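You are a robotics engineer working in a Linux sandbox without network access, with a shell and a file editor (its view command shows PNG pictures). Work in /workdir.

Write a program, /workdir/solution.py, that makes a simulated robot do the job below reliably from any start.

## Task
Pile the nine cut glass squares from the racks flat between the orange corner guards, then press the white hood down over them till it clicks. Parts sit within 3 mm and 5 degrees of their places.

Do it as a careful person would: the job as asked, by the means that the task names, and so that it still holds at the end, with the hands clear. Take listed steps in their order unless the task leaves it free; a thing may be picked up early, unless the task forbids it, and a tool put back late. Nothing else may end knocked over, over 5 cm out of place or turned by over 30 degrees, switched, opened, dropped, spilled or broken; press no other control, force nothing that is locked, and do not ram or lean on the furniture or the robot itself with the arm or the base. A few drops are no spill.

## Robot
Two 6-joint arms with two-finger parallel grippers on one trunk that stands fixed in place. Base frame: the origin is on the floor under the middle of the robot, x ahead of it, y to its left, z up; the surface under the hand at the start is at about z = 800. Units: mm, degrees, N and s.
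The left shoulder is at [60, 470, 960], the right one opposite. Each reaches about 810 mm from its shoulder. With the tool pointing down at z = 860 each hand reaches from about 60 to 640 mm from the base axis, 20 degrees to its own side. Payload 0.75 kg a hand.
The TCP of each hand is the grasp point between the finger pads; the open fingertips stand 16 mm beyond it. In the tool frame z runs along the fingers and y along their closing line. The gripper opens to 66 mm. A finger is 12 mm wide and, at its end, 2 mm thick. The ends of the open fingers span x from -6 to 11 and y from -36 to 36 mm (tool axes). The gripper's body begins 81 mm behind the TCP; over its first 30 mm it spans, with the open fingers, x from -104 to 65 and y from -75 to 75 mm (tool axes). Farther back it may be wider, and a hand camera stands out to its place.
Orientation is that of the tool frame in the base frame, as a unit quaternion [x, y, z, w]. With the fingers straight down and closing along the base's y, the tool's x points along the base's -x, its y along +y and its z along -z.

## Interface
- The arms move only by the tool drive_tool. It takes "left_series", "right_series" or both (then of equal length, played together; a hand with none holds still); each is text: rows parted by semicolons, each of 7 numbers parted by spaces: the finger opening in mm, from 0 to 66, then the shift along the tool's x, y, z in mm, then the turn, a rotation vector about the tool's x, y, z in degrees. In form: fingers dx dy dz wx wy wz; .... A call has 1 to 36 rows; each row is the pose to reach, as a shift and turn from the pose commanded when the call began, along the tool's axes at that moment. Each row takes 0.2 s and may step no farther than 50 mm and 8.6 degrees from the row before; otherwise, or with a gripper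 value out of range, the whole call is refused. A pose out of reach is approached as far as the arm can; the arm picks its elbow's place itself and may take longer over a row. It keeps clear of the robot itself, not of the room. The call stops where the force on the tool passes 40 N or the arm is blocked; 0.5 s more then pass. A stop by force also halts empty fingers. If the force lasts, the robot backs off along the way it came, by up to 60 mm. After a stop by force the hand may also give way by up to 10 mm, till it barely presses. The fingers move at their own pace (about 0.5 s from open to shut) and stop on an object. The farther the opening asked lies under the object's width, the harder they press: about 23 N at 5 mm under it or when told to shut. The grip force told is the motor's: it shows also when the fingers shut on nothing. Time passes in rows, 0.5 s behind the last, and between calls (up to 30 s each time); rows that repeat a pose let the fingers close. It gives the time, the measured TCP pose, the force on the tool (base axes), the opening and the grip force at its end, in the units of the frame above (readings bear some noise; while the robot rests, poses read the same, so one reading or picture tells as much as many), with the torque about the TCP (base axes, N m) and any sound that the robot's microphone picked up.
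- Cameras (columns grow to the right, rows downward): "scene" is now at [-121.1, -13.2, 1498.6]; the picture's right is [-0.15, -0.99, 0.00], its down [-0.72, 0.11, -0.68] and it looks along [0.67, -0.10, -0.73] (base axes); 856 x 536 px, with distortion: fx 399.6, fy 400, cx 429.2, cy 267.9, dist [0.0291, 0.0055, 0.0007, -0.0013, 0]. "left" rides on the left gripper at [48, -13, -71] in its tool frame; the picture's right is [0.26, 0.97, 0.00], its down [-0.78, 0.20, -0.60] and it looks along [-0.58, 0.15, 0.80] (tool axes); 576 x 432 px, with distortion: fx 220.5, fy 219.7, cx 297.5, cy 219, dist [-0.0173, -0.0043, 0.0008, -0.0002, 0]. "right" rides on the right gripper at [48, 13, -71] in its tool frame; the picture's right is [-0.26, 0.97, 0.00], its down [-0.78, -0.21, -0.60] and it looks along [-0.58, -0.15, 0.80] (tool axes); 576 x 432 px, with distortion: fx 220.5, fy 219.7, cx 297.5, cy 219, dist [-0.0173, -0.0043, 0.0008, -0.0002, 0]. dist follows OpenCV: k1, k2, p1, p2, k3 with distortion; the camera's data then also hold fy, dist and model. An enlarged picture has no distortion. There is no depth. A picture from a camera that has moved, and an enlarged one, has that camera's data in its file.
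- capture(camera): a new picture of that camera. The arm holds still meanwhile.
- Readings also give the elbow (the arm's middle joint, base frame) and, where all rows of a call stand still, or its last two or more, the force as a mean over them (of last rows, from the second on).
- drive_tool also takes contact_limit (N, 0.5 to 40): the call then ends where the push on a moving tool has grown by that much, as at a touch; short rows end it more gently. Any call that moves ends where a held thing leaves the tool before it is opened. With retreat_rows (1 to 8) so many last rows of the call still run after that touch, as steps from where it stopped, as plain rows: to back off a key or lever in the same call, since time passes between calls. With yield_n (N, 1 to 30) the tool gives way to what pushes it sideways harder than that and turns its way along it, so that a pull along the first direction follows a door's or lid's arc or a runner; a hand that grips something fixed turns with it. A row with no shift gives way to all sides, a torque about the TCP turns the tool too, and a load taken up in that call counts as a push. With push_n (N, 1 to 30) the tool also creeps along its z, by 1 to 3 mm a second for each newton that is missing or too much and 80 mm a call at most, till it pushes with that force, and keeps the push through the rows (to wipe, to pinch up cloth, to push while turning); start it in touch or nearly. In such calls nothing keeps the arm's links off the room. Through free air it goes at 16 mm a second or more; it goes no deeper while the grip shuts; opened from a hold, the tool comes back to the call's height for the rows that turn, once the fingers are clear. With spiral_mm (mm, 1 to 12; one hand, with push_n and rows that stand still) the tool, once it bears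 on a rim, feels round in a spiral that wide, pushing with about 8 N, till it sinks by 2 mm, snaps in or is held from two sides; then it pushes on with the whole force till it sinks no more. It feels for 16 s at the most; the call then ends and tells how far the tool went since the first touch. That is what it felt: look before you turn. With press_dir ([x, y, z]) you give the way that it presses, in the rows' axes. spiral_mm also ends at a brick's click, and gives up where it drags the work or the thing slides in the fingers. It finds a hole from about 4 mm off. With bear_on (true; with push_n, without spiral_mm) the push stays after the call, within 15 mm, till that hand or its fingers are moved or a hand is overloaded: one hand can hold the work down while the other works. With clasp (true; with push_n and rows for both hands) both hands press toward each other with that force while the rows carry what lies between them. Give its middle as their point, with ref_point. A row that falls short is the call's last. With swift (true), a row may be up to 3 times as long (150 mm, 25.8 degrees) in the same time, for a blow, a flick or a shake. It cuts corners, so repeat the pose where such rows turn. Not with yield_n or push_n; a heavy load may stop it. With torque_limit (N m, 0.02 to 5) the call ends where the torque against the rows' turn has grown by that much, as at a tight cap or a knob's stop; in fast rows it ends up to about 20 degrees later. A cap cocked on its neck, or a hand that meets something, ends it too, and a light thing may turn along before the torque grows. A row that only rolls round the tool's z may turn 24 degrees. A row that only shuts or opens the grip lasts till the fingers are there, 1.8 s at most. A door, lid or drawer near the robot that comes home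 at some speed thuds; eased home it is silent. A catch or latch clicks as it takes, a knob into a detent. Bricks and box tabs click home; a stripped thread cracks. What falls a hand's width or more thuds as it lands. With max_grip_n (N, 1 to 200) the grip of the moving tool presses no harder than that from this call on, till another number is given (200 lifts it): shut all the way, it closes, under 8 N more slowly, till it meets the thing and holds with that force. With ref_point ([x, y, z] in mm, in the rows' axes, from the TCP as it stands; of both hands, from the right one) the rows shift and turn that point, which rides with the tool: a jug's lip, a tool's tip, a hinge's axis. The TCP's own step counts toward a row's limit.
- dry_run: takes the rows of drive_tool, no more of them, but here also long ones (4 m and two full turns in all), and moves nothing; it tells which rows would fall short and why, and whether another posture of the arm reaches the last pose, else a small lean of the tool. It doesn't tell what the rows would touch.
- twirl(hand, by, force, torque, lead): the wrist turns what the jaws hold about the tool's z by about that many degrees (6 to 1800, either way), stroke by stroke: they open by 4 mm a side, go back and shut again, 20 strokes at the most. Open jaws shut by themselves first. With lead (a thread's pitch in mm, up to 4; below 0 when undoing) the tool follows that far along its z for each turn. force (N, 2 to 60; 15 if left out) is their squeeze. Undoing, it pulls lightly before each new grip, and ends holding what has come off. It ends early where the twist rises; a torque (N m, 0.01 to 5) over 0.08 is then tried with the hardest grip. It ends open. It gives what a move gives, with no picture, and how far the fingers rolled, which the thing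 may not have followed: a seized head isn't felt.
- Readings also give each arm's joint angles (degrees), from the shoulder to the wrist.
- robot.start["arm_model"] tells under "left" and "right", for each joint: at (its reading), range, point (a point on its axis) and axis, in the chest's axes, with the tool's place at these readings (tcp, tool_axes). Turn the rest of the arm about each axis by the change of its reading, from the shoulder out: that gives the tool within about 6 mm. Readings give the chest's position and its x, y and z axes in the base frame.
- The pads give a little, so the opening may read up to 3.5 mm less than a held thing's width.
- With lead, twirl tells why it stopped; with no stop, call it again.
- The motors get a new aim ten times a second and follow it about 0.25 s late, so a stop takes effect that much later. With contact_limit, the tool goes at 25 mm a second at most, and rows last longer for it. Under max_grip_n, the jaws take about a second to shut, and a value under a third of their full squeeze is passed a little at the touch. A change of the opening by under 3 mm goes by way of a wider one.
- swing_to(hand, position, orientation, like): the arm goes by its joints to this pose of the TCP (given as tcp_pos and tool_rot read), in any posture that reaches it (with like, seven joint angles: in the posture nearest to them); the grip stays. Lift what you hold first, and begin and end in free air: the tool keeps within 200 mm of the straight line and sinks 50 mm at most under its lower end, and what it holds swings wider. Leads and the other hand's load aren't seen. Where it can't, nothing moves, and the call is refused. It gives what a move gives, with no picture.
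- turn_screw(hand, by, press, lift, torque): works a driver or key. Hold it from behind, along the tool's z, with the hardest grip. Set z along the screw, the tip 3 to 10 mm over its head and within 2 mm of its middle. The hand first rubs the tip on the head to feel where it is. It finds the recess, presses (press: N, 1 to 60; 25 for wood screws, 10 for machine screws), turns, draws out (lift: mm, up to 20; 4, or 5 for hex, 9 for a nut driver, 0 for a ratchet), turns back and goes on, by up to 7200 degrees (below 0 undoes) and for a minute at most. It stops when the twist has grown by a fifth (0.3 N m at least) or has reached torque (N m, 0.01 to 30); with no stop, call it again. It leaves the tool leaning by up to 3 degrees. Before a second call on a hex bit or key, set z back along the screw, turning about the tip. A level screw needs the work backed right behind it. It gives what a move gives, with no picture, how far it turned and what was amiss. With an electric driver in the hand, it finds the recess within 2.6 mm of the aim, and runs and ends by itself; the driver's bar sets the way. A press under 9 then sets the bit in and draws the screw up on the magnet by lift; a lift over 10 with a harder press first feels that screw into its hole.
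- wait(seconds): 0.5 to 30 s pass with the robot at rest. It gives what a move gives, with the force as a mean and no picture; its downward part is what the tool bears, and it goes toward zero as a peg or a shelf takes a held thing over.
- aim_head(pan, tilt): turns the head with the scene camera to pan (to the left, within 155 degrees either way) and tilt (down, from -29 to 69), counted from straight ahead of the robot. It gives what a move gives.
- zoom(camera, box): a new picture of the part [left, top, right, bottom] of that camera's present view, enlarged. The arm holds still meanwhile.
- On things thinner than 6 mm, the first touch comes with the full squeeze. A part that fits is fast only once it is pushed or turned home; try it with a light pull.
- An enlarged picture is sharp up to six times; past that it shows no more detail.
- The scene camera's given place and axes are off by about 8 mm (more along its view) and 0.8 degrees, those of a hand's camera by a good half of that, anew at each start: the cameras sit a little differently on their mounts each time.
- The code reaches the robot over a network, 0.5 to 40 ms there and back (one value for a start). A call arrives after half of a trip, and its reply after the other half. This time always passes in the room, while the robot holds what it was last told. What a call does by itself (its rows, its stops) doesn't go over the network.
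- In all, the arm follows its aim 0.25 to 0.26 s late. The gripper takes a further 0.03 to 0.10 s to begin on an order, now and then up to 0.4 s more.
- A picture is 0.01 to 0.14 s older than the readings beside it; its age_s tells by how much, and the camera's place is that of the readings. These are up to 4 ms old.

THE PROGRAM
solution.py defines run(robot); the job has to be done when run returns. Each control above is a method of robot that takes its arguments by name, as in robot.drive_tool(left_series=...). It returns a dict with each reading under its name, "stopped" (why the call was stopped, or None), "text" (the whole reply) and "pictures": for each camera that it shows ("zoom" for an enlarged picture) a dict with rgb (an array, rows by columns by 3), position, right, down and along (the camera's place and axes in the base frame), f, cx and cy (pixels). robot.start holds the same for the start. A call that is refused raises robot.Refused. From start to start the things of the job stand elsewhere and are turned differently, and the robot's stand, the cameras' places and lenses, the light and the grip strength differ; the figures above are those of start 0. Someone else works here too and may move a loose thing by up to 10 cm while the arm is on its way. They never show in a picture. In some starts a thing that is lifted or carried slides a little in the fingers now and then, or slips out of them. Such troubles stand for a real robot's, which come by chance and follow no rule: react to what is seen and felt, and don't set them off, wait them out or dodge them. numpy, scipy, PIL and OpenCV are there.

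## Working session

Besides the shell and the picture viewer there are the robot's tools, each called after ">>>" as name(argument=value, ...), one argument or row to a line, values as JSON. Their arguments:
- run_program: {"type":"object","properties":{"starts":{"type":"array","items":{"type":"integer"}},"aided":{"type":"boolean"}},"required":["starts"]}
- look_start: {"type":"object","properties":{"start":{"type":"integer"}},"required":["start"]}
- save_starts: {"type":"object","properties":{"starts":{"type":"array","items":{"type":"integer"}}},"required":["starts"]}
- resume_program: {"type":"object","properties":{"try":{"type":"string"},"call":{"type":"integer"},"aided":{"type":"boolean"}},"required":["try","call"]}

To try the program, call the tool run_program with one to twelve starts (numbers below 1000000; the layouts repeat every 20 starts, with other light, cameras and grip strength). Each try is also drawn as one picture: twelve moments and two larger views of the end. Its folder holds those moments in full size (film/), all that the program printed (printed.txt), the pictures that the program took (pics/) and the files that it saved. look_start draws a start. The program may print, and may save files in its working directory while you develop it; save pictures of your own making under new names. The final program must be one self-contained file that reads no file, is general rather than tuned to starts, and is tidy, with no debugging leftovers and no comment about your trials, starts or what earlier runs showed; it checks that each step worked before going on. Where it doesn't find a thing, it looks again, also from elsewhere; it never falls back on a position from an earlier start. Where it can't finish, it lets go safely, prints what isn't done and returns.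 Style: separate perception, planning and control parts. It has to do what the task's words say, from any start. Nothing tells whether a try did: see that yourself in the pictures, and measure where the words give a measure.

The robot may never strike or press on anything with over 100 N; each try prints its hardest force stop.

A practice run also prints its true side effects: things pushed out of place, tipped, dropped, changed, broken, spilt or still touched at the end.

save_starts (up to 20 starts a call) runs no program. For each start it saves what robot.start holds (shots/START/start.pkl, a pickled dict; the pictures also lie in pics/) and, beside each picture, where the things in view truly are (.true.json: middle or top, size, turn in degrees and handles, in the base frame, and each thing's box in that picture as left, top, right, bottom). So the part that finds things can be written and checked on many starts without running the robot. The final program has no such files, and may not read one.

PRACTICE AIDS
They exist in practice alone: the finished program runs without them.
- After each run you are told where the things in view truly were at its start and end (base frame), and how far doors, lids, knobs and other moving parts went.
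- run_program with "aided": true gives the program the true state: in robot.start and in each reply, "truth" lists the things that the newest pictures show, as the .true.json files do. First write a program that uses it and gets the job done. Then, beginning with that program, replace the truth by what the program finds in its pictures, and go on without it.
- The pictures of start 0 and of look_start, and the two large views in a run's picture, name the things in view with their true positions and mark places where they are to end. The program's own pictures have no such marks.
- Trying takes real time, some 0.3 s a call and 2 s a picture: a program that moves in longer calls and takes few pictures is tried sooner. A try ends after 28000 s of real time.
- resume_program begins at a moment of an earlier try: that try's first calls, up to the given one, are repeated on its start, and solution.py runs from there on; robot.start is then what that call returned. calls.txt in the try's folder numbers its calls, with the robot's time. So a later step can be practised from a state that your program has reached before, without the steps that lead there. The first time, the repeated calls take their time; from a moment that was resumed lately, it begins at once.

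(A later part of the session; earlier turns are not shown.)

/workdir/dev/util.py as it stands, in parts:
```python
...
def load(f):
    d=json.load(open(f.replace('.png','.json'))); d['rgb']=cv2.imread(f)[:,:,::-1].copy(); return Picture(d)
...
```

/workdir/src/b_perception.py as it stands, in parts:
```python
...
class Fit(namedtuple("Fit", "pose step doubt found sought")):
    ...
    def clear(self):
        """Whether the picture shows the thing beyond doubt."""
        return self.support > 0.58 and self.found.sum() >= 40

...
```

```bash
cd /workdir; cat src/d_control.py
```

```text
# =============================================================================
# Control
# =============================================================================

class Trouble(Exception):
    """A step did not work."""


Load = namedtuple("Load", "body held waiting")      # a body, its pose in the tool, and where the tool may wait with it


class Arm:
    """Moves one arm along paths of postures, and makes up for its joints' friction.

    Each joint rests behind its aim by a lag that depends on the way it last turned. The lags are learnt as it goes.
    """

    FAST, GENTLE, SLOW = 130.0, 50.0, 25.0      # mm a second
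    ROW_TIME, MOST_ROWS = 0.2, 30

    def __init__(self, robot, belief, hand):
        self.robot, self.belief, self.hand = robot, belief, hand
        self.camera = HandCamera(robot, belief, hand)
        self.kinematics = self.camera.kinematics
        self.lags = np.array([[-0.2, -1.8, -0.8, -0.2, -0.2, -0.2], [0.2, 0.0, 0.15, 0.2, 0.2, 0.2]])
        self.asked_opening = WIDE_OPEN
        self.reply = robot.start
        self.aim, self.aim_known = self.reading, False
        self.load = None

    reading = property(lambda self: tool_reading(self.reply, self.hand))
    opening = property(lambda self: self.reply[self.hand + "_opening"])
    offsets = property(lambda self: self.belief[self.hand, "joints"])
    joints = property(lambda self: self.kinematics.solve(self.reading) + self.offsets)
    pose = property(lambda self: self.kinematics.tool(self.joints))

    def swing(self, tool):
        """Go to a pose in free air by the robot's own means; from then on the aim is known."""
        try:
            reply = self.robot.swing_to(hand=self.hand, position=tool[:3, 3].tolist(),
                                        orientation=Rotation.from_matrix(tool[:3, :3]).as_quat().tolist(),
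                                        like=np.insert(self.kinematics.solve(tool), 2, 0).tolist())
        except self.robot.Refused:
            return False
        self.reply = reply
        self.aim, self.aim_known = (self.reading, False) if reply["stopped"] else (tool, True)
        return self.aim_known

    def send(self, aims):
        far, angle = gap(self.aim, aims[0])
        aims = [*line(self.aim, aims[0], int(max(far / 40, angle / 7)) + 1), *aims[1:]]
        rows = (" ".join(f"{value:.2f}" for value in (self.asked_opening, *to_step(inverse(self.aim) @ aim))) for aim in aims)
        self.reply = self.robot.drive_tool(**{self.hand + "_series": "; ".join(rows)})
        self.aim = aims[-1]
        if self.reply["stopped"]:
            self.aim, self.aim_known = self.reading, False
            raise Trouble(f"the {self.hand} arm was stopped: {self.reply['stopped']}")

    def follow(self, postures, speed, free=True):
        """Go through these postures. In free air, what is left of the way at the end corrects the lags."""
        path = np.vstack([self.joints, postures])
        if np.isnan(path).any():
            raise Trouble(f"a pose is out of the {self.hand} arm's reach")
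        tools = self.kinematics.tool(path)
        way = np.cumsum([0] + [max(far, 4.5 * angle) + 1e-6 for far, angle in map(gap, tools, tools[1:])])
        pieces = int(way[-1] / (speed * self.ROW_TIME * (self.MOST_ROWS - 3))) + 1
        count = int(way[-1] / pieces / (speed * self.ROW_TIME)) + 3
        pace = np.minimum(1, np.minimum(np.arange(count) + 0.5, np.arange(count)[::-1] + 0.5) / 2)
        for piece in range(pieces):
            marks = way[-1] * (piece + np.cumsum(pace) / pace.sum()) / pieces
            rows = np.column_stack([np.interp(marks, way, joint) for joint in path.T])
            self.push_through(rows, free)

    def push_through(self, rows, free):
        sides, side = [], np.zeros(6)
        for change in np.diff(np.vstack([self.joints, rows]), axis=0):
            side = np.clip(side + change / 0.12, -1, 1)
            sides.append(side)
        middle, band = self.lags.mean(axis=0), (self.lags[1] - self.lags[0]) / 2
        aims = rows + middle + band * np.array(sides)
        self.send(self.kinematics.tool(np.vstack([aims, aims[-1], rows[-1] + middle]) - self.offsets))
        if free:
            left = np.clip(rows[-1] - self.joints, -0.8, 0.8)
            self.lags += 0.6 * left * [side < -0.7, side > 0.7]
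            self.lags = self.lags.mean(axis=0) + np.outer((-1, 1), np.maximum((self.lags[1] - self.lags[0]) / 2, 0.08))

    def through(self, tools, speed, free=True):
        """Go straight from pose to pose."""
        poses = np.concatenate([line(a, b, 6) for a, b in zip([self.pose, *tools], tools)])
        self.follow(self.kinematics.solve(poses), speed, free)

    def miss(self, goal, points):
        """How far these points on the tool are from where the goal puts them; height counts half."""
        return np.linalg.norm((apply(goal, points) - apply(self.pose, points)) * (1, 1, 0.5), axis=1).max()

    def settle(self, goal, points, tolerance, speed=GENTLE):
        for _ in range(6):
            if self.miss(goal, points) <= tolerance:
                break
            self.through([goal], speed)
        return self.miss(goal, points)

    def grip(self, opening):
        self.asked_opening = opening
        self.send([self.aim])

    def points(self):
        """Points on the gripper and its load, in the tool's frame."""
        return carrying(self.load.body, self.load.held, self.opening) if self.load else gripper_points(WIDE_OPEN)

    def bodies(self):
        """What the arm hides from the scene camera: groups of bodies, each with its pose."""
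        forearm, tool = self.kinematics.links(self.joints)
        hand = [box(*spans) for spans in GRIPPER_BODY] + [box(both(40), both(40), (-230, -81))]
        hand += [body for side in (-1, 1) for body in finger_bodies(side, self.opening)]
        hand += [self.load.body.moved(self.load.held)] if self.load else []
        return (hand, tool), ([box(both(40), both(40), (-330, 30))], forearm)


class Job:
    """The job's steps. Each checks its outcome, and returns the step that follows or raises Trouble."""

    MOST_SETBACKS = 8
    HEAD_VIEWS = ((0, 47), (-14, 54), (14, 41))

    def __init__(self, robot):
        self.belief = Belief()
        self.belief.put("level", [BOARD_Z], spread(1.5))
        self.room = Room(self.belief)
        self.scene = SceneCamera(robot, self.belief)
        self.arms = {hand: Arm(robot, self.belief, hand) for hand in RACKS}
        self.arm = self.arms["left"]
        self.pick = self.lay = self.cover = None
        self.setbacks = 0

    # ---- Moving --------------------------------------------------------------

    def travel(self, tool):
        arm = self.arm
        route = plan_route(self.room, arm.kinematics, arm.joints, arm.kinematics.solve(tool), arm.points())
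        if route is None:
            raise Trouble(f"there is no free way for the {arm.hand} arm")
        arm.follow(route, arm.FAST)

    @staticmethod
    def parking(arm):
        return shift(300, -520 * arm.kinematics.sense, 1150) @ turn("y", 180)

    def park(self):
        if gap(self.arm.pose, self.parking(self.arm))[0] > 60:
            self.travel(self.parking(self.arm))
        if not self.arm.aim_known:
            self.arm.swing(self.parking(self.arm))

    def employ(self, hand):
        """Work with this arm from now on, and keep the other out of the way."""
        if hand != self.arm.hand:
            self.park()
            self.arm = self.arms[hand]

    def rise(self):
        """Lift the tool and its load clear of the work, as straight up as the arm can."""
        arm = self.arm
        lack = shortfall(apply(arm.pose, arm.points())[:, 2].min(), BOARD_Z + PANE_TOP + 20)
        inward = unit(arm.kinematics.root[:3, 3] - arm.pose[:3, 3]) * (1, 1, 0)
        for share in (0, 0.15, 0.3, 0.6) if lack else ():
            goal = shift(*(lack * (UP + share * inward))) @ arm.pose
            if arm.kinematics.slack(arm.kinematics.solve(goal)) > 0:
                return arm.through([goal], arm.GENTLE, False)

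    # ---- Looking -------------------------------------------------------------

    def overview(self, points):
        """The scene camera's enlarged picture of these points, with the arm masked."""
        return self.scene.hide(self.scene.zoom(points), *self.arm.bodies())

    def locate(self, name, model, centre, spans, step, yaws):
        """Find a thing with the scene camera: first within these spans round a pose, then farther off."""
        for look, view in enumerate(self.HEAD_VIEWS):
            if look:
                self.scene.aim(*view)
            xs, ys = (np.arange(-span - 60 * look, span + 60 * look + 1, size) for span, size in zip(spans, step))
            corners = np.vstack([part.solid.corners for part in model.parts])
            region = np.vstack([corners + (x, y, 0) for x in xs[[0, -1]] for y in ys[[0, -1]]])
            if self.scene.scan(self.overview(apply(centre, 0.85 * region)), name, model, centre, xs, ys, yaws):
                return
        raise Trouble(f"the {name} is not to be seen")

    def survey(self):
        room, quarter = self.room, np.arange(-45, 45, 6)
        self.scene.aim(*self.HEAD_VIEWS[0])
        slots = [slot for rack in room.racked.values() for slot in rack]
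        if len(slots) == PANE_COUNT:
            self.locate("board", rack_model(slots), shift(430, 20, BOARD_Z), (130, 200), (4, 12), np.arange(-8, 9))
        elif slots:
            self.belief.loosen("board", spread(6, 6, 1))
            self.scene.sight(self.overview(apply(room.board, [(*slot, PANE_TOP) for slot in slots])), "board", rack_model(slots))
        if room.hood_is != "on":
            self.locate("base", base_model(room.piled), room.board @ shift(20), (150, 130), (5, 5), quarter)
        if room.hood_is == "aside":
            self.locate("hood", hood_model(), room.board @ shift(70, -190), (110, 130), (5, 5), quarter)

    def look(self, name, model, enlarged=None):
        """Sight a thing with the hand's camera; if it does not show, once more from a little aside."""
        arm = self.arm
        for again in (False, True):
            if again:
                arm.through([shift(z=10) @ arm.pose @ shift(0, 0, -15) @ turn("z", 8)], arm.GENTLE)
            picture = arm.camera.capture()
            if arm.load and not again:
                self.check_load(picture)
            if enlarged is not None:
                picture = arm.camera.zoom(enlarged)
            fit = arm.camera.sight(self.unobstructed(picture), name, model)
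            if fit.clear:
                return fit
        raise Trouble(f"the {name} is not where it was")

    def unobstructed(self, picture):
        arm = self.arm
        return arm.camera.hide(picture, arm.opening, [arm.load.body.moved(arm.load.held)] if arm.load else [])

    def look_at_base(self):
        self.look("base", base_model(self.room.piled), outline(self.room.base, GUARD_OUTER + 8, GUARD_TOP))

    def check_load(self, picture):
        """See how the load lies between the fingers now."""
        arm, held = self.arm, self.arm.load.held
        if self.room.hood_is == "carried":
            fit = arm.camera.find_held(arm.camera.hide(picture, arm.opening), hood_model(), held,
                                       spread(2, 2, 2, 2, 2, 2), spread(9, 9, 6, 9, 9, 12))
        else:
            fit = arm.camera.find_held(picture, held_pane_model(held, arm.opening), held,
                                       spread(2.5, 0.4, 1.5, 0.7, 2, 0.7), spread(14, 0.4, 8, 0.7, 10, 0.7))
        if not fit.clear:
            raise Trouble("the load does not show between the fingers")
        arm.load = arm.load._replace(held=fit.pose)

    def bring(self, goal_for, corners, tolerance):
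        """Bring these corners of the load to their goal, a function of how it is held; it may slide meanwhile."""
        arm = self.arm
        for _ in range(4):
            arm.settle(goal_for(arm.load.held), apply(arm.load.held, corners), tolerance)
            picture = arm.camera.capture()
            self.check_load(picture)
            if arm.camera.sight(self.unobstructed(picture), "base", base_model(self.room.piled)).contrary:
                raise Trouble("the base is not where it was")
            if arm.miss(goal_for(arm.load.held), apply(arm.load.held, corners)) < tolerance + 0.8:
                return
        raise Trouble("the load cannot be brought in line with the guards")

    # ---- The steps -----------------------------------------------------------

    def get_ready(self):
        for arm in self.arms.values():
            arm.camera.calibrate(arm.camera.whole, arm.opening)
            arm.swing(self.parking(arm))
            arm.camera.calibrate(arm.camera.capture(), arm.opening)
        self.survey()
        return self.take_pane

    def choose_pane(self):
        room, plans = self.room, []
        for hand, arm in self.arms.items():
            for slots in filter(None, room.racked.values()):
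                plan = plan_pane(room, arm.kinematics, arm.camera.mount[:3, 3], slots[0])
                plans += [(plan[0] + 12 * (arm is not self.arm), hand, plan[1])] if plan else []
        if not plans:
            raise Trouble("no arm can bring another pane to the base")
        return min(plans)[1:]

    def take_pane(self):
        hand, pick = self.choose_pane()
        self.employ(hand)
        arm, room, self.pick = self.arm, self.room, pick
        rack = next(slots for slots in room.racked.values() if pick.slot in slots)
        tips = [(x, 0, FINGER_TIP) for x in both(20)]
        for back in (110, 50)[len(rack) not in map(len, RACKS.values()):]:
            self.travel(pick.tool(room.board, back))
            fit = self.look("board", rack_model(rack))
        if fit.found[0] < 0.4 * fit.sought[0]:
            raise Trouble("a pane is not in its slot")
        arm.grip(pick.OPENING)
        arm.settle(pick.tool(room.board, 32), tips, 2.5)
        if arm.settle(pick.tool(room.board), tips, 1.3) > 4:
            raise Trouble("the fingers do not get round the pane")
        arm.grip(0)
        if not PANE_THICK - 3.5 < arm.opening < PANE_THICK + 2:
            raise Trouble("the fingers shut on no pane")
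        rack.remove(pick.slot)
        deeper = (inverse(arm.pose) @ pick.tool(room.board))[2, 3]
        arm.load = Load(pane_body(), shift(z=deeper) @ pick.held, pick.lift(room.board)[-1])
        arm.through(pick.lift(room.board), arm.GENTLE)
        return self.lay_pane

    def lay_pane(self):
        arm, room = self.arm, self.room
        camera, floor = arm.camera.mount[:3, 3], pile_top(room.piled)
        lay = self.lay = plan_lay(room, arm.kinematics, camera, arm.load.held, arm.joints)
        if lay is None:
            raise Trouble("the pane cannot be laid as it is held")
        self.travel(lay.viewing(room.base, arm.load.held, camera))
        self.look_at_base()
        holding = lambda height, gap: lay.holding(room.base, arm.load.held, height, gap)
        corners = [(x, 0, PANE_SIDE) for x in both(PANE_SIDE / 2)]
        arm.through([holding(lay.ABOVE, lay.GAP), holding(lay.ENTRY + 12, lay.GAP)], arm.GENTLE)
        self.bring(lambda held: lay.holding(room.base, held, lay.ENTRY, lay.GAP), corners, 1.4)
        for height in np.linspace(GUARD_TOP - 9, floor + 4, int((GUARD_TOP - floor) / 22) + 1):
            arm.through([holding(height, lay.GAP - 1)], arm.SLOW)
            if arm.miss(holding(height, lay.GAP - 1), apply(arm.load.held, corners)) > 5:
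                raise Trouble("the pane does not go in between the guards")
        arm.through([holding(floor + 3, 2), holding(floor, 1.5)], arm.SLOW, False)
        self.check_load(arm.camera.capture())
        if arm.miss(holding(floor, 1.5), apply(arm.load.held, corners)) > 4.5:
            raise Trouble("the pane does not stand on the pile")
        arc, waiting = lay.lowering(room.base, arm.load.held, room.piled), arm.load.waiting
        arm.load = None
        room.piled += 1
        arm.grip(WIDE_OPEN)
        arm.through(arc, arm.GENTLE, False)
        arm.through([lay.away(room.base, arc[-1], lay.PULL, 0)], arm.SLOW / 2, False)
        arm.through([lay.away(room.base, arc[-1], lay.PULL, 90)], arm.FAST)
        self.travel(waiting)
        return self.check_pile

    def pile_is_flat(self):
        room, scene = self.room, self.scene
        self.belief.loosen("base", spread(1.5, 1.5, 0.7))
        picture = self.overview(outline(room.base, PLINTH_HALF + 10, GUARD_TOP + 10))
        guards = scene.sight(picture, "base", base_model(room.piled))
        top = Search(picture, pile_model(room.piled), guards.pose, spread(0.7, 0.7, 3, 1, 1, 0.5)).best(2)
        return guards.clear and top.support > 0.75 and abs(top.step[2]) < 4 and np.hypot(*top.step[3:5]) < 1.6

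    def check_pile(self):
        if not self.pile_is_flat():
            self.park()
            if not self.pile_is_flat():
                raise Trouble("the last pane does not lie flat")
        return self.take_pane if self.room.piled < PANE_COUNT else self.take_hood

    def take_hood(self):
        room = self.room
        plans = [(plan, hand) for hand, arm in self.arms.items() if (plan := plan_hood(room, arm.kinematics))]
        if not plans:
            raise Trouble("no arm can bring the hood to the base")
        (_, cover), hand = min(plans)
        self.employ(hand)
        arm, self.cover = self.arm, cover
        self.travel(cover.setting(room.base)[0])
        self.look_at_base()
        self.travel(cover.viewing(room.hood))
        self.look("hood", hood_model())
        pads = [(x, 0, 0) for x in both(20)]
        arm.settle(cover.tool(room.hood, 15, 25), pads, 3)
        self.look("hood", hood_model())
        if arm.settle(cover.tool(room.hood), pads, 1.5) > 4:
            raise Trouble("the fingers do not get round the knob")
        arm.grip(0)
        if not 2 * KNOB_RADIUS - 8 < arm.opening < 2 * KNOB_RADIUS + 3:
            raise Trouble("the fingers shut on no knob")
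        arm.load, room.hood_is = Load(hood_body(), cover.held, cover.tool(room.hood, cover.ABOVE)), "carried"
        arm.through([arm.load.waiting], arm.GENTLE)
        return self.set_hood

    def set_hood(self):
        arm, room, cover = self.arm, self.room, self.cover
        holding = lambda height: cover.holding(room.base, arm.load.held, height)
        rim = lambda: (inverse(room.base) @ arm.pose @ arm.load.held)[2, 3]
        self.check_load(arm.camera.capture())
        self.travel(holding(cover.ABOVE))
        picture = self.overview(outline(room.base, PLINTH_HALF + 10, GUARD_TOP + 10))
        if self.scene.sight(picture, "base", base_model(room.piled)).contrary:
            raise Trouble("the base is not where it was")
        self.bring(lambda held: cover.holding(room.base, held, cover.ENTRY), hood_body().corners, 1.3)
        for height in (GUARD_TOP - 18, PLINTH_TOP + 14):
            arm.through([holding(height)], arm.SLOW, False)
            if rim() > height + 9:
                raise Trouble("the hood does not go over the guards")
        for depth in (2, 10, 18, 26):
            arm.through([holding(PLINTH_TOP - depth)], arm.SLOW, False)
            if arm.reply.get("heard") and rim() < PLINTH_TOP + 6:
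                break
        else:
            raise Trouble("the hood does not click")
        arm.through([arm.pose], arm.SLOW, False)
        arm.load, room.hood_is = None, "on"
        arm.grip(WIDE_OPEN)
        arm.through([cover.tool(room.base @ turn("z", cover.side), PLINTH_TOP + 25, 35)], arm.GENTLE, False)
        return self.check_hood

    def check_hood(self):
        self.park()
        seat = self.room.hood
        fit = self.scene.find(self.overview(outline(seat, HOOD_HALF + 15, KNOB_TOP)), hood_model(), seat, spread(2, 2, 3, 1, 1, 1))
        if not fit.clear or max(gap(fit.pose, seat)) > 6:
            raise Trouble("the hood does not sit on the base")

    # ---- Setbacks ------------------------------------------------------------

    def recover(self, step):
        """Back out of a step that did not work, look round anew, and return the step to go on with."""
        arm = self.arm
        if arm.load and arm.opening < 1.5:
            raise Trouble("the load slipped out of the fingers")
        if not arm.load and arm.asked_opening == 0:
            arm.grip(Pick.OPENING if step == self.take_pane else WIDE_OPEN)
        self.rise()
        if arm.load:
            self.travel(arm.load.waiting)
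        else:
            arm.grip(WIDE_OPEN)
            self.park()
        self.survey()
        return step

    def do(self):
        step = self.get_ready
        while step:
            try:
                step = step()
            except Trouble as trouble:
                print(f"Setback: {trouble}.")
                self.setbacks += 1
                if self.setbacks > self.MOST_SETBACKS:
                    raise
                step = self.recover(step)


def run(robot):
    Job(robot).do()
```

```bash
cd /workdir; cat dev/wrap.py; cat dev/plain.py; cat dev/show.sh; cat dev/t5.py; cat dev/util.py; cat dev/t11.py; cat dev/refit.py
```

```text
import sys,time,pickle,traceback; sys.path.insert(0,'/workdir'); sys.path.insert(0,'/workdir/dev')
import sol
from sol import *
from util import over
LOG=open('log.txt','w'); N=[0]; FITS=[]
def log(*a): print(*a,file=LOG,flush=True)
def v(x,d=1): return '['+' '.join('%.*f'%(d,a) for a in x)+']'
def wrapped(owner,name,after,before=None):
    f=getattr(owner,name)
    def g(*a,**k):
        c=before(*a,**k) if before else None
        r=f(*a,**k); after(r,c,*a,**k); return r
    setattr(owner,name,g)
class Spy:
    def __init__(s,r): s._r=r; s.start=r.start; s.Refused=r.Refused; s.n=0; s.truth=r.start.get('truth'); s.time=0
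    def __getattr__(s,name):
        f=getattr(s._r,name)
        def g(**k):
            s.n+=1; N[0]=s.n; r=f(**k); s.time=r.get('time',s.time)
            if r.get('truth') and r.get('pictures'): s.truth=r['truth']
            if r.get('stopped'): log(s.n,name,'STOP',r['stopped'])
            for key in r:
                if 'hear' in key: log(s.n,name,key,r[key])
            return r
        return g
def kind(m): return {'finger':m.parts[0].cue==ANY and len(m.parts)==2,'hood':m.parts[0].cue!=GREEN and m.parts[0].solid.corners[:,0].max()>62,'base':m.parts[0].cue==RED,'pane':m.parts[-1].cue==ANY,'pile':len(m.opaque)==8,'rack':True}
def after_best(fit,t,S,*a):
    if sys._getframe(3).f_code.co_name=='scan': return
    name=[k for k,x in kind(S.model).items() if x][0]
    log(N[0],name,v(fit.step),'sup %.2f/%d'%(fit.support,fit.sought.sum()),'z2 %.0f'%S.surprise(fit.step),'prior',v(np.sqrt(np.diag(S.doubt))),'%.1fs'%(time.time()-t))
    cv2.imwrite('o%03d_%s.jpg'%(N[0],name),over(S.picture,S.model,fit.pose))
    FITS.append(dict(n=N[0],name=name,given=S.picture.pose,f=S.picture.focal[0],pose=fit.pose,expected=S.placed(np.zeros(6)),doubt=S.doubt,clear=np.packbits(S.picture.clear),piled=JOB[0].room.piled,support=fit.support))
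wrapped(Search,'best',after_best,lambda *a,**k:time.time())
wrapped(Job,'choose_pane',lambda r,t,*a,**k:log(N[0],'PICK',JOB[0].room.piled,r[0],tuple(r[1]),'%.1fs'%(time.time()-t)),lambda *a,**k:time.time())
wrapped(sol,'plan_lay',lambda r,t,*a,**k:log(N[0],'LAY',r))
wrapped(sol,'plan_hood',lambda r,t,*a,**k:log(N[0],'COVER',r))
def said(*a): log(N[0],'SAID',*a); print(N[0],*a)
sol.print=said
def after_load(r,old,job,*a):
    arm=job.arm; log(N[0],'held change',v(to_step(inverse(old)@arm.load.held)),'in base',v(apply(inverse(job.room.base@turn('z',(job.cover or job.lay).side))@arm.pose@arm.load.held,[(-54.5,0,109),(54.5,0,109)] if not job.cover else [(0,0,0)]).ravel()))
wrapped(Job,'check_load',after_load,lambda job,*a:job.arm.load.held)
wrapped(Arm,'settle',lambda r,n,arm,goal,points,tol,*a,**k:log(N[0],'settle',N[0]-n,'moves, miss %.1f'%r),lambda *a,**k:N[0])
wrapped(Arm,'through',lambda r,n,arm,tools,speed,free=True:free or log(N[0],'contact move, off',v(arm.pose[:3,3]-tools[-1][:3,3]),'%.1f deg'%gap(arm.pose,tools[-1])[1]))
wrapped(Arm,'grip',lambda r,n,arm,o:log(N[0],'grip',o,arm.opening))
MOVES=[]
def after_push(r,c,arm,rows,free):
    MOVES.append(dict(n=N[0],hand=arm.hand,start=c[0],lags=c[1],goal=rows[-1],end=arm.joints,offsets=arm.offsets.copy(),free=free,load=JOB[0].room.hood_is if arm.load else None,rows=rows,force=arm.reply[arm.hand+'_contact_force']))
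wrapped(Arm,'push_through',after_push,lambda arm,*a:(arm.joints,arm.lags.copy()))
JOB=[None]; _init=Job.__init__
def init(s,robot): JOB[0]=s; _init(s,robot)
Job.__init__=init
def go(robot,fn=None):
    try: (fn or sol.run)(Spy(robot))
    except Exception as e: log(traceback.format_exc()[-900:]); print('crashed',repr(e))
    for k in JOB[0].belief.groups: log(k,v(JOB[0].belief[k]))
    pickle.dump(FITS,open('fits.pkl','wb')); pickle.dump(MOVES,open('moves.pkl','wb'))
import sys; sys.path.insert(0,'/workdir/dev')
from wrap import *
def run(robot): go(robot)
#!/bin/bash
# show.sh run from to
awk -v a=$2 -v b=$3 '$1+0>=a && $1+0<=b && $1 ~ /^[0-9]+$/' /workdir/runs/$1/log.txt | grep -v -e ' grip 24' -e ' grip 66' | sed -e 's/prior.*//' -e 's/contact move, //' -e 's/held change/held/' | cut -c1-125
from util import *
from multiprocessing import Pool
def one(s):
    room=troom(s); st=start(s); K={h:Kinematics(st,h) for h in RACKS}; out=[]
    for n,rack in ((0,'left'),(0,'right'),(5,'left'),(8,'right')):
        room.piled=n; room.racked={'left':RACKS['left'][n:],'right':RACKS['right'][max(n-6,0):]}
        for h in K:
            r=plan_pane(room,K[h],MOUNT[h][:3,3],room.racked[rack][0])
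            if r: out.append('%d%s/%s %.0f l%d d%d t%d'%(n,rack[0],h[0],r[0],r[1].lean,r[1].drift,r[2].tilt))
    return '%d %s | '%(s,room.base[:2,3].round())+' | '.join(out)
if __name__=='__main__':
    for r in Pool(2).map(one,range(20)): print(r)
import sys,json,pickle,glob,time,os
sys.path.insert(0,'/workdir')
import sol
from sol import *
from mont import mont
np.set_printoptions(precision=2,suppress=True,linewidth=170)
def load(f):
    d=json.load(open(f.replace('.png','.json'))); d['rgb']=cv2.imread(f)[:,:,::-1].copy(); return Picture(d)
def start(s): return pickle.load(open(f'/workdir/shots/{s}/start.pkl','rb'))
def layout(s):
    T={}
    for c in ['scene','left','right']:
        for t in json.load(open(f'/workdir/shots/{s%20}/pics/000_{c}.true.json'))['things']: T[(t['name'],tuple(t['centre']))]=t
    return list(T.values())
def tpose(s,name):
    t=[t for t in layout(s) if name in t['name']][0]
    return shift(*t['centre'][:2],809)@turn('z',t['yaw'])
def draw(S,fit,scale=1,im=None):
    S.last=None; S.refine(fit.step,(2.5,))
    if im is None:
        im=S.picture.rgb[:,:,::-1].astype(np.uint8).copy(); im[S.picture.clear==0]=(im[S.picture.clear==0]*.6+np.array([60,0,0])).astype(np.uint8)
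        im=cv2.resize(im,None,fx=scale,fy=scale,interpolation=cv2.INTER_CUBIC)
    if S.last:
        e,at,n,off,ag,w=S.last
        for p,a in zip(at,ag): cv2.circle(im,tuple(np.rint(((p+.5)*scale-.5)*8).astype(int)),8,(0,255,0) if a else (255,0,255),-1,cv2.LINE_AA,3)
    return im
MOUNT={h:pose(Rotation.from_matrix(np.array([[g*.2588,.9659,0],[-.78,g*.205,-.6],[-.58,g*.15,.8]]).T).as_matrix(),[48,-g*13,-71]) for h,g in(('left',1),('right',-1))}
MOUNT={'left':from_step([48.1,-12.8,-71,-31.2,-23.97,72.42]),'right':from_step([48.1,12.8,-71,-25.7,-33.36,100.79])}
_m={}
def mount(s,h):
    if (s,h) not in _m:
        f=Search(Picture(start(s)['pictures'][h]),finger_model(66),inverse(MOUNT[h]),spread(4,3,5,.4,.4,.4)).best(4); _m[s,h]=inverse(f.pose)
    return _m[s,h]
def tune(items,names,steps,rounds=3):
    # items: list of (Search, fit, model factory)
    def cost():
        c=0
        for it in items:
            S,f,mk=it; S.model=mk(); g=S.refine(f.step,(3,2.5)); e,at,n,off,ag,w=S.last
            c+=np.mean(np.minimum(off**2,1.5**2))
        return c/len(items)
    def get(n): return eval('sol.'+n)
    def put(n,v):
        if '[' in n:
            b=n.split('[')[0]; L=list(getattr(sol,b)); L[int(n[-2])]=v; setattr(sol,b,tuple(L))
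        else: setattr(sol,n,v)
    for r in range(rounds):
        for n,st in zip(names,steps):
            v=get(n); xs=np.array([-2,-1,0,1,2])*st; cs=[]
            for x in xs: put(n,v+x); cs.append(cost())
            a,b,c=np.polyfit(xs,cs,2); put(n,v+(np.clip(-b/2/a,xs[0],xs[-1]) if a>0 else xs[np.argmin(cs)]))
        for it in items: it[0].model=it[2](); it[1]=it[0].refine(it[1].step)
        print({n:round(float(get(n)),2) for n in names},round(cost(),3),np.array([it[1].support for it in items]))
def troom(s):
    b=tpose(s,'board')@turn('z',90); P=np.array([t['centre'][:2] for t in layout(s) if t['name']=='cut glass square'])
    L=apply(inverse(b),np.c_[P,np.zeros(len(P))])[:,:2]; S=np.array(RACKS['left']+RACKS['right'])
    d=np.mean([l-S[np.argmin(np.linalg.norm(S-l,axis=1))] for l in L],axis=0)
    B=Belief(); B.put('level',[809],spread(1))
    for n,p in(('board',b@shift(*d)),('base',tpose(s,'base')),('hood',tpose(s,'hood'))): B.put(n,(p[0,3],p[1,3],heading(p)),spread(1,1,1))
    return Room(B)
def over(p,model,placed,scale=1,im=None):
    S=Search(p,model,placed,spread([1e-3]*6)); return draw(S,Fit(0,np.zeros(6),0,0,0),scale,im)
def hand(f,s,h,op,cover=True):
    p=load(f); M=mount(s,h); tool=p.pose@inverse(MOUNT[h]); p.pose=tool@M
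    if cover:
        for side in(-1,1): p.cover(finger_bodies(side,op),inverse(M))
    return p,tool
from util import *
R='/workdir/runs/016_start11/'
F=pickle.load(open(R+'fits.pkl','rb'))
files=sorted(glob.glob(R+'pics/*.png'))
def pic_of(f,files):
    for x in files:
        d=json.load(open(x.replace('.png','.json')))
        if abs(d['f']-f['f'])<.06 and np.linalg.norm(np.array(d['position'])-f['given'][:3,3])<.11 and np.linalg.norm(np.array(d['along'])-f['given'][:3,2])<2e-3:
            p=load(x); p.clear=np.unpackbits(f['clear'])[:p.clear.size].reshape(p.clear.shape); return p
if __name__=='__main__':
  ims=[]
  for f in F:
    if f['name']=='base' and f['n'] in (36,148,237):
        p=pic_of(f,files); m=base_model(f['piled']); im=over(p,m,f['pose'],4)
        for a in range(4):
            c=p.project(apply(f['pose']@turn('z',90*a),(54,54,88)))*4
            x,y=np.clip(c.astype(int)-190,0,np.array(im.shape[1::-1])-380); ims.append(im[y:y+380,x:x+380])
  mont(ims,'/workdir/pics/m.png',4)
from t11 import *
R='/workdir/runs/%s/'%sys.argv[1]; F=pickle.load(open(R+'fits.pkl','rb')); files=sorted(glob.glob(R+'pics/*.png')); ims=[]
for f in F:
    if f['name']=='base' and (len(sys.argv)<3 or str(f['n']) in sys.argv[2:]):
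        p=pic_of(f,files); S=Search(p,base_model(f['piled']),f['pose'],spread(5,5,5,2,2,2)); g=S.best(3)
        print(f['n'],'f %.0f'%f['f'],'sup %.2f -> %.2f/%d'%(f['support'],g.support,g.sought.sum()),g.step.round(1),np.sqrt(np.diag(g.doubt)).round(1)); ims.append(draw(S,g)[:432,:576])
mont(ims[:6],'/workdir/pics/m.png',3,.9)
```

View /workdir/start0/pics/000_scene.png

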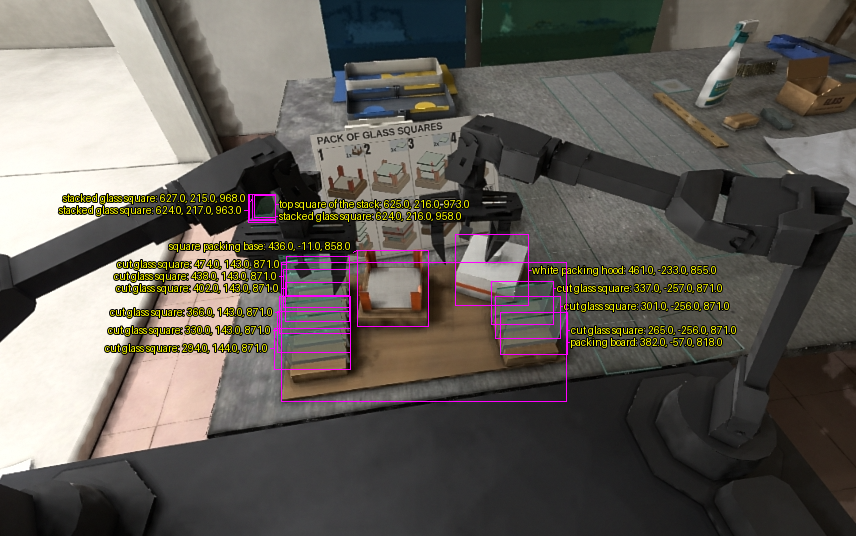

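```bash
cd /workdir; dev/show.sh 019_start2 245 300; echo ------; dev/show.sh 019_start18 240 292
```

```text
246 base [0.1 -0.1 0.2 -0.1 0.2 -0.0] sup 0.89/226 z2 1 
246 pile [0.3 -0.5 0.6 0.1 -0.6 0.0] sup 0.94/84 z2 1 
246 PICK 7 left ((54.0, 200.0), 180, 15, 70) 0.9s
248 rack [-0.1 0.3 -0.1 -0.0 -0.0 0.0] sup 0.97/204 z2 0 
250 settle 1 moves, miss 1.8
252 settle 2 moves, miss 1.1
253 grip 0 4.3
254 LAY Lay(side=0, flip=180, tilt=45)
256 pane [-2.0 -0.1 1.8 -0.2 -0.3 0.1] sup 0.82/148 z2 2 
256 held [-1.9 -0.2 1.8 -0.2 -0.3 0.1] in base [22.1 112.2 187.9 21.9 3.2 186.9]
257 base [-0.2 -0.1 -0.4 0.0 -0.1 -0.0] sup 0.87/137 z2 0 
260 settle 2 moves, miss 1.1
261 pane [0.4 -0.1 1.2 0.2 0.0 0.2] sup 0.81/133 z2 1 
261 held [0.4 -0.0 1.2 0.2 0.0 0.2] in base [47.6 53.4 106.9 47.9 -55.6 107.5]
261 base [-0.2 -0.4 0.0 0.0 -0.0 -0.0] sup 0.77/31 z2 0 
263 off [1.5 -0.6 0.3] 0.3 deg
264 pane [0.4 0.0 0.9 -0.1 0.4 0.2] sup 0.84/134 z2 0 
264 held [0.1 -0.0 0.9 -0.1 0.4 0.2] in base [55.4 53.8 81.2 54.9 -55.2 82.0]
266 off [-1.2 -0.8 0.9] 0.4 deg
267 off [-0.5 -1.1 -0.6] 0.4 deg
270 base [0.3 -0.0 -0.0 -0.1 0.2 -0.0] sup 0.89/219 z2 1 
270 pile [0.2 -0.3 0.7 0.1 -0.4 0.0] sup 0.99/87 z2 1 
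270 PICK 8 left ((90.0, 200.0), 0, -30, 70) 1.6s
273 rack [0.6 0.3 -0.1 0.0 -0.0 -0.0] sup 1.00/60 z2 1 
275 settle 1 moves, miss 0.5
279 settle 4 moves, miss 1.3
280 grip 0 4.5
281 LAY Lay(side=0, flip=0, tilt=45)
283 pane [-0.8 0.1 0.5 0.2 0.2 -0.0] sup 0.97/138 z2 0 
283 held [-0.9 0.2 0.5 0.2 0.2 -0.0] in base [14.7 39.3 159.2 14.9 148.3 159.6]
284 base [0.6 -0.2 1.1 0.2 -0.0 0.2] sup 0.71/261 z2 2 
287 settle 2 moves, miss 0.4
288 pane [-0.0 -0.1 0.7 0.4 0.4 0.1] sup 0.96/137 z2 1 
288 held [-0.2 0.1 0.7 0.4 0.4 0.1] in base [47.6 -54.0 106.1 46.8 55.0 106.5]
288 base [0.2 0.1 0.0 -0.0 -0.0 0.0] sup 0.66/58 z2 0 
290 off [-0.7 1.1 0.2] 0.1 deg
291 pane [-0.3 0.0 0.2 0.2 -0.1 0.0] sup 0.89/138 z2 0 
291 held [-0.3 0.1 0.2 0.2 -0.1 0.0] in base [51.7 -54.2 86.9 51.6 54.8 86.8]
293 off [0.0 -0.2 2.7] 0.1 deg
294 off [0.7 -0.6 2.3] 0.2 deg
297 base [-0.2 -0.0 -0.0 -0.0 0.1 -0.1] sup 0.86/213 z2 0 
297 pile [-0.1 -0.3 -4.0 0.2 -0.2 0.1] sup 0.76/89 z2 2 
299 base [0.1 0.0 -0.1 -0.0 0.1 0.0] sup 0.89/213 z2 0 
299 pile [-0.1 -0.3 -4.0 0.1 -0.2 0.1] sup 0.78/89 z2 2 
299 COVER None
299 COVER (np.float64(14.729028065996776), Cover(yaw=345, tilt=-15, side=90))
------
240 settle 1 moves, miss 1.1
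242 settle 2 moves, miss 1.2
243 grip 0 4.5
244 LAY Lay(side=0, flip=0, tilt=38)
246 pane [-0.7 -0.0 0.4 0.3 -0.3 0.0] sup 0.97/145 z2 0 
246 held [-0.6 0.1 0.4 0.3 -0.3 0.0] in base [-13.0 0.2 179.6 -12.8 109.2 179.0]
247 base [-0.0 -0.0 0.5 0.1 0.3 -0.1] sup 0.81/239 z2 2 
251 settle 3 moves, miss 0.6
252 pane [-0.1 0.0 0.4 0.2 0.2 -0.1] sup 0.99/146 z2 0 
252 held [-0.2 0.1 0.4 0.2 0.2 -0.1] in base [47.3 -54.2 106.9 47.2 54.8 107.5]
252 base [-0.2 0.1 -0.0 0.0 0.1 0.0] sup 0.78/73 z2 0 
254 off [1.3 0.1 2.9] 0.4 deg
255 pane [0.2 0.1 0.2 -0.0 0.5 -0.1] sup 1.00/146 z2 0 
255 held [-0.0 0.1 0.2 -0.0 0.5 -0.1] in base [55.3 -53.6 85.2 54.2 55.4 85.0]
257 off [-0.1 -0.3 1.8] 0.1 deg
258 off [0.2 -0.7 -1.3] 0.3 deg
261 base [0.3 -0.1 -0.6 -0.1 0.3 -0.0] sup 0.90/306 z2 3 
261 pile [-0.5 -0.5 2.5 0.2 0.7 0.0] sup 0.82/136 z2 2 
261 PICK 8 left ((90.0, 200.0), 0, -30, 70) 0.9s
263 rack [-0.0 0.0 -0.2 0.0 0.0 0.0] sup 1.00/60 z2 0 
265 settle 1 moves, miss 1.0
266 settle 1 moves, miss 1.1
267 grip 0 4.5
268 LAY Lay(side=270, flip=180, tilt=45)
270 pane [0.6 -0.3 3.8 -0.4 0.3 0.1] sup 0.95/133 z2 8 
270 held [0.4 -0.5 3.8 -0.4 0.3 0.1] in base [33.4 -23.7 190.0 32.7 -132.7 190.7]
271 base [1.5 2.6 -0.2 0.2 0.1 0.2] sup 0.76/177 z2 5 
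274 settle 2 moves, miss 0.9
275 pane [0.3 0.1 1.2 0.2 1.0 -0.0] sup 1.00/136 z2 1 
275 held [-0.2 0.1 1.3 0.2 1.0 -0.0] in base [48.2 52.4 105.4 46.9 -56.6 107.4]
275 base [0.2 0.3 -0.6 -0.0 0.1 0.0] sup 0.87/53 z2 0 
278 settle 3 moves, miss 1.0
279 pane [-0.2 0.1 0.6 0.1 0.3 -0.1] sup 0.98/137 z2 0 
279 held [-0.3 0.2 0.6 0.1 0.3 -0.1] in base [47.6 53.7 105.9 46.9 -55.3 106.5]
279 base [-0.1 0.1 -0.6 -0.0 0.0 0.0] sup 0.88/51 z2 0 
281 off [-0.1 1.6 1.9] 0.1 deg
282 pane [-0.2 0.0 0.5 0.3 0.2 0.1] sup 0.99/137 z2 0 
282 held [-0.3 0.2 0.5 0.3 0.2 0.1] in base [52.0 54.1 88.5 51.5 -54.9 88.7]
284 off [0.0 0.9 0.8] 0.2 deg
285 off [-0.3 -1.2 4.5] 0.8 deg
288 base [-0.6 -0.2 -0.3 -0.0 0.3 0.1] sup 0.86/300 z2 1 
288 pile [0.3 -0.5 3.4 0.5 -0.5 0.2] sup 0.53/144 z2 3 
290 base [-0.1 0.1 -0.2 -0.0 0.2 0.0] sup 0.86/300 z2 1 
290 pile [0.2 -0.5 3.4 0.5 -0.5 0.2] sup 0.54/144 z2 3 
290 SAID Setback: the last pane does not lie flat.
```

```bash
cd /workdir; grep -n SAID runs/019_start5/log.txt | head -4; grep -n SAID runs/019_start9/log.txt | head -3; dev/show.sh 019_start5 50 85; cat mont.py
```

```text
64:75 SAID Setback: the base is not where it was.
73:87 SAID Setback: the base is not where it was.
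82:99 SAID Setback: the base is not where it was.
92:114 SAID Setback: the base is not where it was.
200:227 SAID Setback: the board is not where it was.
208:238 SAID Setback: the board is not where it was.
216:249 SAID Setback: the board is not where it was.
50 settle 1 moves, miss 1.3
51 pane [-0.1 0.1 0.6 0.3 -0.3 -0.0] sup 0.97/126 z2 0 
51 held [-0.0 0.2 0.6 0.3 -0.3 -0.0] in base [48.3 -55.0 108.6 48.4 54.0 108.1]
51 base [-0.4 -0.3 -0.1 0.0 -0.0 0.1] sup 0.61/115 z2 0 
55 off [-0.1 -0.3 0.1] 0.1 deg
56 pane [0.5 0.2 0.3 -0.2 -0.1 0.1] sup 0.98/130 z2 0 
56 held [0.6 0.1 0.3 -0.2 -0.1 0.1] in base [52.9 -54.5 52.1 53.3 54.5 51.9]
58 off [-0.2 -1.2 1.6] 0.2 deg
59 off [-0.7 -0.3 -1.5] 0.2 deg
62 base [-0.3 0.1 -0.5 0.1 0.1 -0.0] sup 0.70/266 z2 1 
62 pile [-0.1 -0.7 2.1 -0.3 0.3 -0.0] sup 1.00/78 z2 2 
62 PICK 2 left ((-18.0, 200.0), 0, 0, 0) 3.9s
64 rack [-0.3 0.1 0.5 -0.0 0.0 -0.1] sup 0.95/302 z2 0 
66 settle 1 moves, miss 1.0
67 settle 1 moves, miss 0.9
68 grip 0 4.4
69 LAY Lay(side=270, flip=0, tilt=60)
71 pane [1.5 0.1 -0.5 0.7 0.0 0.2] sup 0.98/123 z2 2 
71 held [1.5 0.4 -0.5 0.7 0.0 0.2] in base [25.1 -41.2 180.7 25.4 67.8 181.1]
72 base [1.0 -0.9 0.6 -0.2 -0.1 -0.1] sup 0.33/200 z2 1 
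75 base [1.0 -1.1 0.5 -0.2 -0.1 0.0] sup 0.31/201 z2 1 
75 SAID Setback: the base is not where it was.
79 rack [1.1 1.6 0.6 -0.1 -0.4 0.0] sup 0.95/358 z2 3 
80 base [0.5 -0.1 -0.2 0.0 0.1 0.0] sup 0.63/211 z2 0 
81 hood [1.4 -0.2 0.1 0.2 -0.3 1.2] sup 0.80/454 z2 2 
81 LAY Lay(side=270, flip=0, tilt=60)
83 pane [0.0 0.0 0.1 -0.2 0.2 0.0] sup 0.99/134 z2 0 
83 held [-0.1 -0.1 0.1 -0.2 0.2 0.0] in base [24.8 -43.3 183.6 25.1 65.7 183.8]
84 base [-2.5 -1.5 0.8 -0.2 0.2 0.3] sup 0.43/199 z2 3 
import sys,cv2,numpy as np
def mont(files,out,cols=2,scale=1.0):
    ims=[cv2.imread(f) if isinstance(f,str) else f for f in files]
    h=max(i.shape[0] for i in ims);w=max(i.shape[1] for i in ims)
    ims=[cv2.copyMakeBorder(i,0,h-i.shape[0],0,w-i.shape[1],cv2.BORDER_CONSTANT) for i in ims]
    while len(ims)%cols: ims.append(np.zeros_like(ims[0]))
    M=np.vstack([np.hstack(ims[i:i+cols]) for i in range(0,len(ims),cols)])
    if scale!=1: M=cv2.resize(M,None,fx=scale,fy=scale,interpolation=cv2.INTER_AREA)
    cv2.imwrite(out,M)
if __name__=='__main__': mont(sys.argv[4:],sys.argv[1],int(sys.argv[2]),float(sys.argv[3]))
```

```bash
cd /workdir; ls runs/019_start5/o0[4-8]*base*; python3 mont.py pics/m.png 2 1 runs/019_start5/o072_base.jpg runs/019_start5/o075_base.jpg runs/019_start5/o062_base.jpg runs/019_start5/o084_base.jpg
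```

```text
runs/019_start5/o048_base.jpg
runs/019_start5/o051_base.jpg
runs/019_start5/o062_base.jpg
runs/019_start5/o072_base.jpg
runs/019_start5/o075_base.jpg
runs/019_start5/o080_base.jpg
runs/019_start5/o084_base.jpg
runs/019_start5/o087_base.jpg
```

View /workdir/pics/m.png

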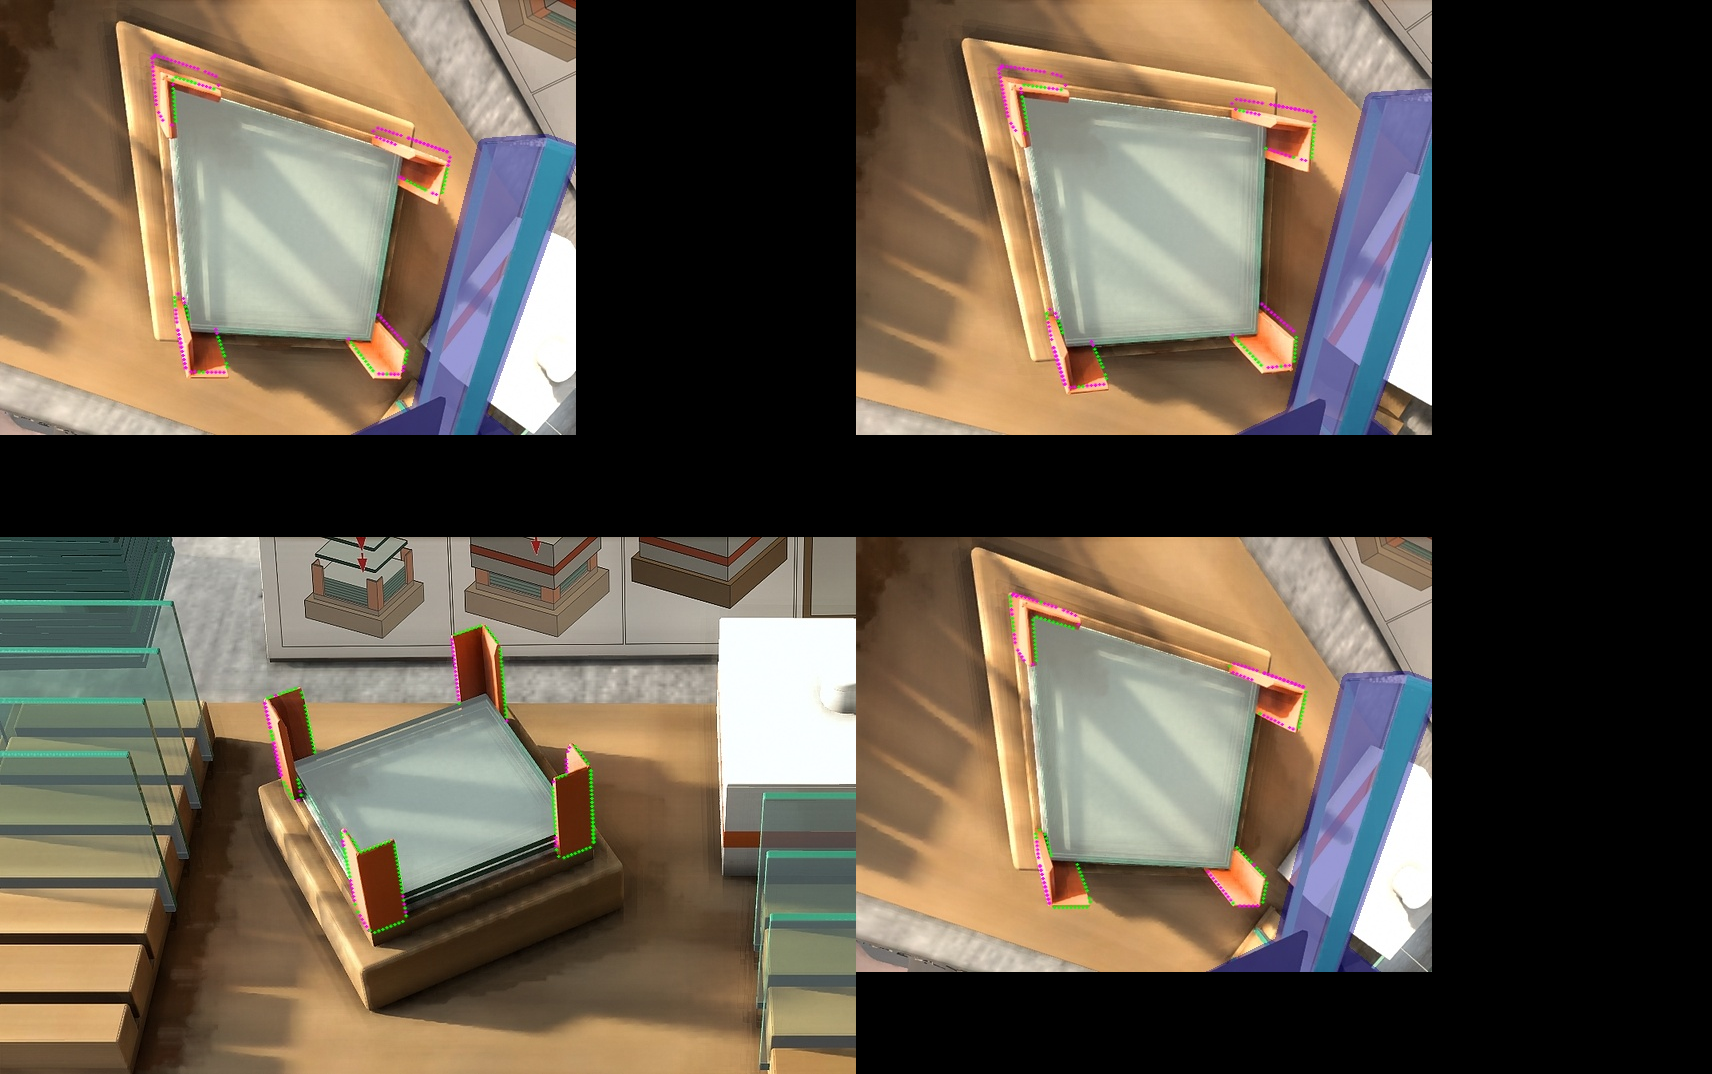

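```bash
cd /workdir; cat > dev/data.py <<'E'
from t11 import *
def dataset(runs,name):
    out=[]
    for r in runs:
        R='/workdir/runs/%s/'%r
        if not os.path.exists(R+'fits.pkl'): continue
        F=pickle.load(open(R+'fits.pkl','rb')); files=sorted(glob.glob(R+'pics/*.png'))
        meta=[json.load(open(x.replace('.png','.json'))) for x in files]
        for f in F:
            if f['name']!=name: continue
            c=[x for x,d in zip(files,meta) if abs(d['f']-f['f'])<.06 and np.linalg.norm(np.array(d['position'])-f['given'][:3,3])<.11 and np.linalg.norm(np.array(d['along'])-f['given'][:3,2])<2e-3]
            c=sorted(c,key=lambda x:abs(int(os.path.basename(x)[:3])-f['n']))
            if c: out.append(dict(f,run=r,file=c[0],scene=f['given'][2,3]>1400))
    return out
def pic(f):
    p=load(f['file']); p.clear=np.unpackbits(f['clear'])[:p.clear.size].reshape(p.clear.shape); return p
RUNS=sorted(os.listdir('/workdir/runs'))
E
cd dev; python3 -c "
from data import *
D=dataset(RUNS,'base')
import collections
print(collections.Counter((d['run'],bool(d['scene']),d['f']>230) for d in D))
print([ (d['n'],os.path.basename(d['file'])) for d in D if d['run']=='019_start5'][:12])
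"; nproc; free -g | head -2
```

```text
2
               total        used        free      shared  buff/cache   available
Mem:               3           0           3           0           0           3Traceback (most recent call last):
  File "<string>", line 3, in <module>
    D=dataset(RUNS,'base')
  File "/workdir/dev/data.py", line 10, in dataset
    if f['name']!=name: continue
       ~^^^^^^^^
TypeError: tuple indices must be integers or slices, not str
```

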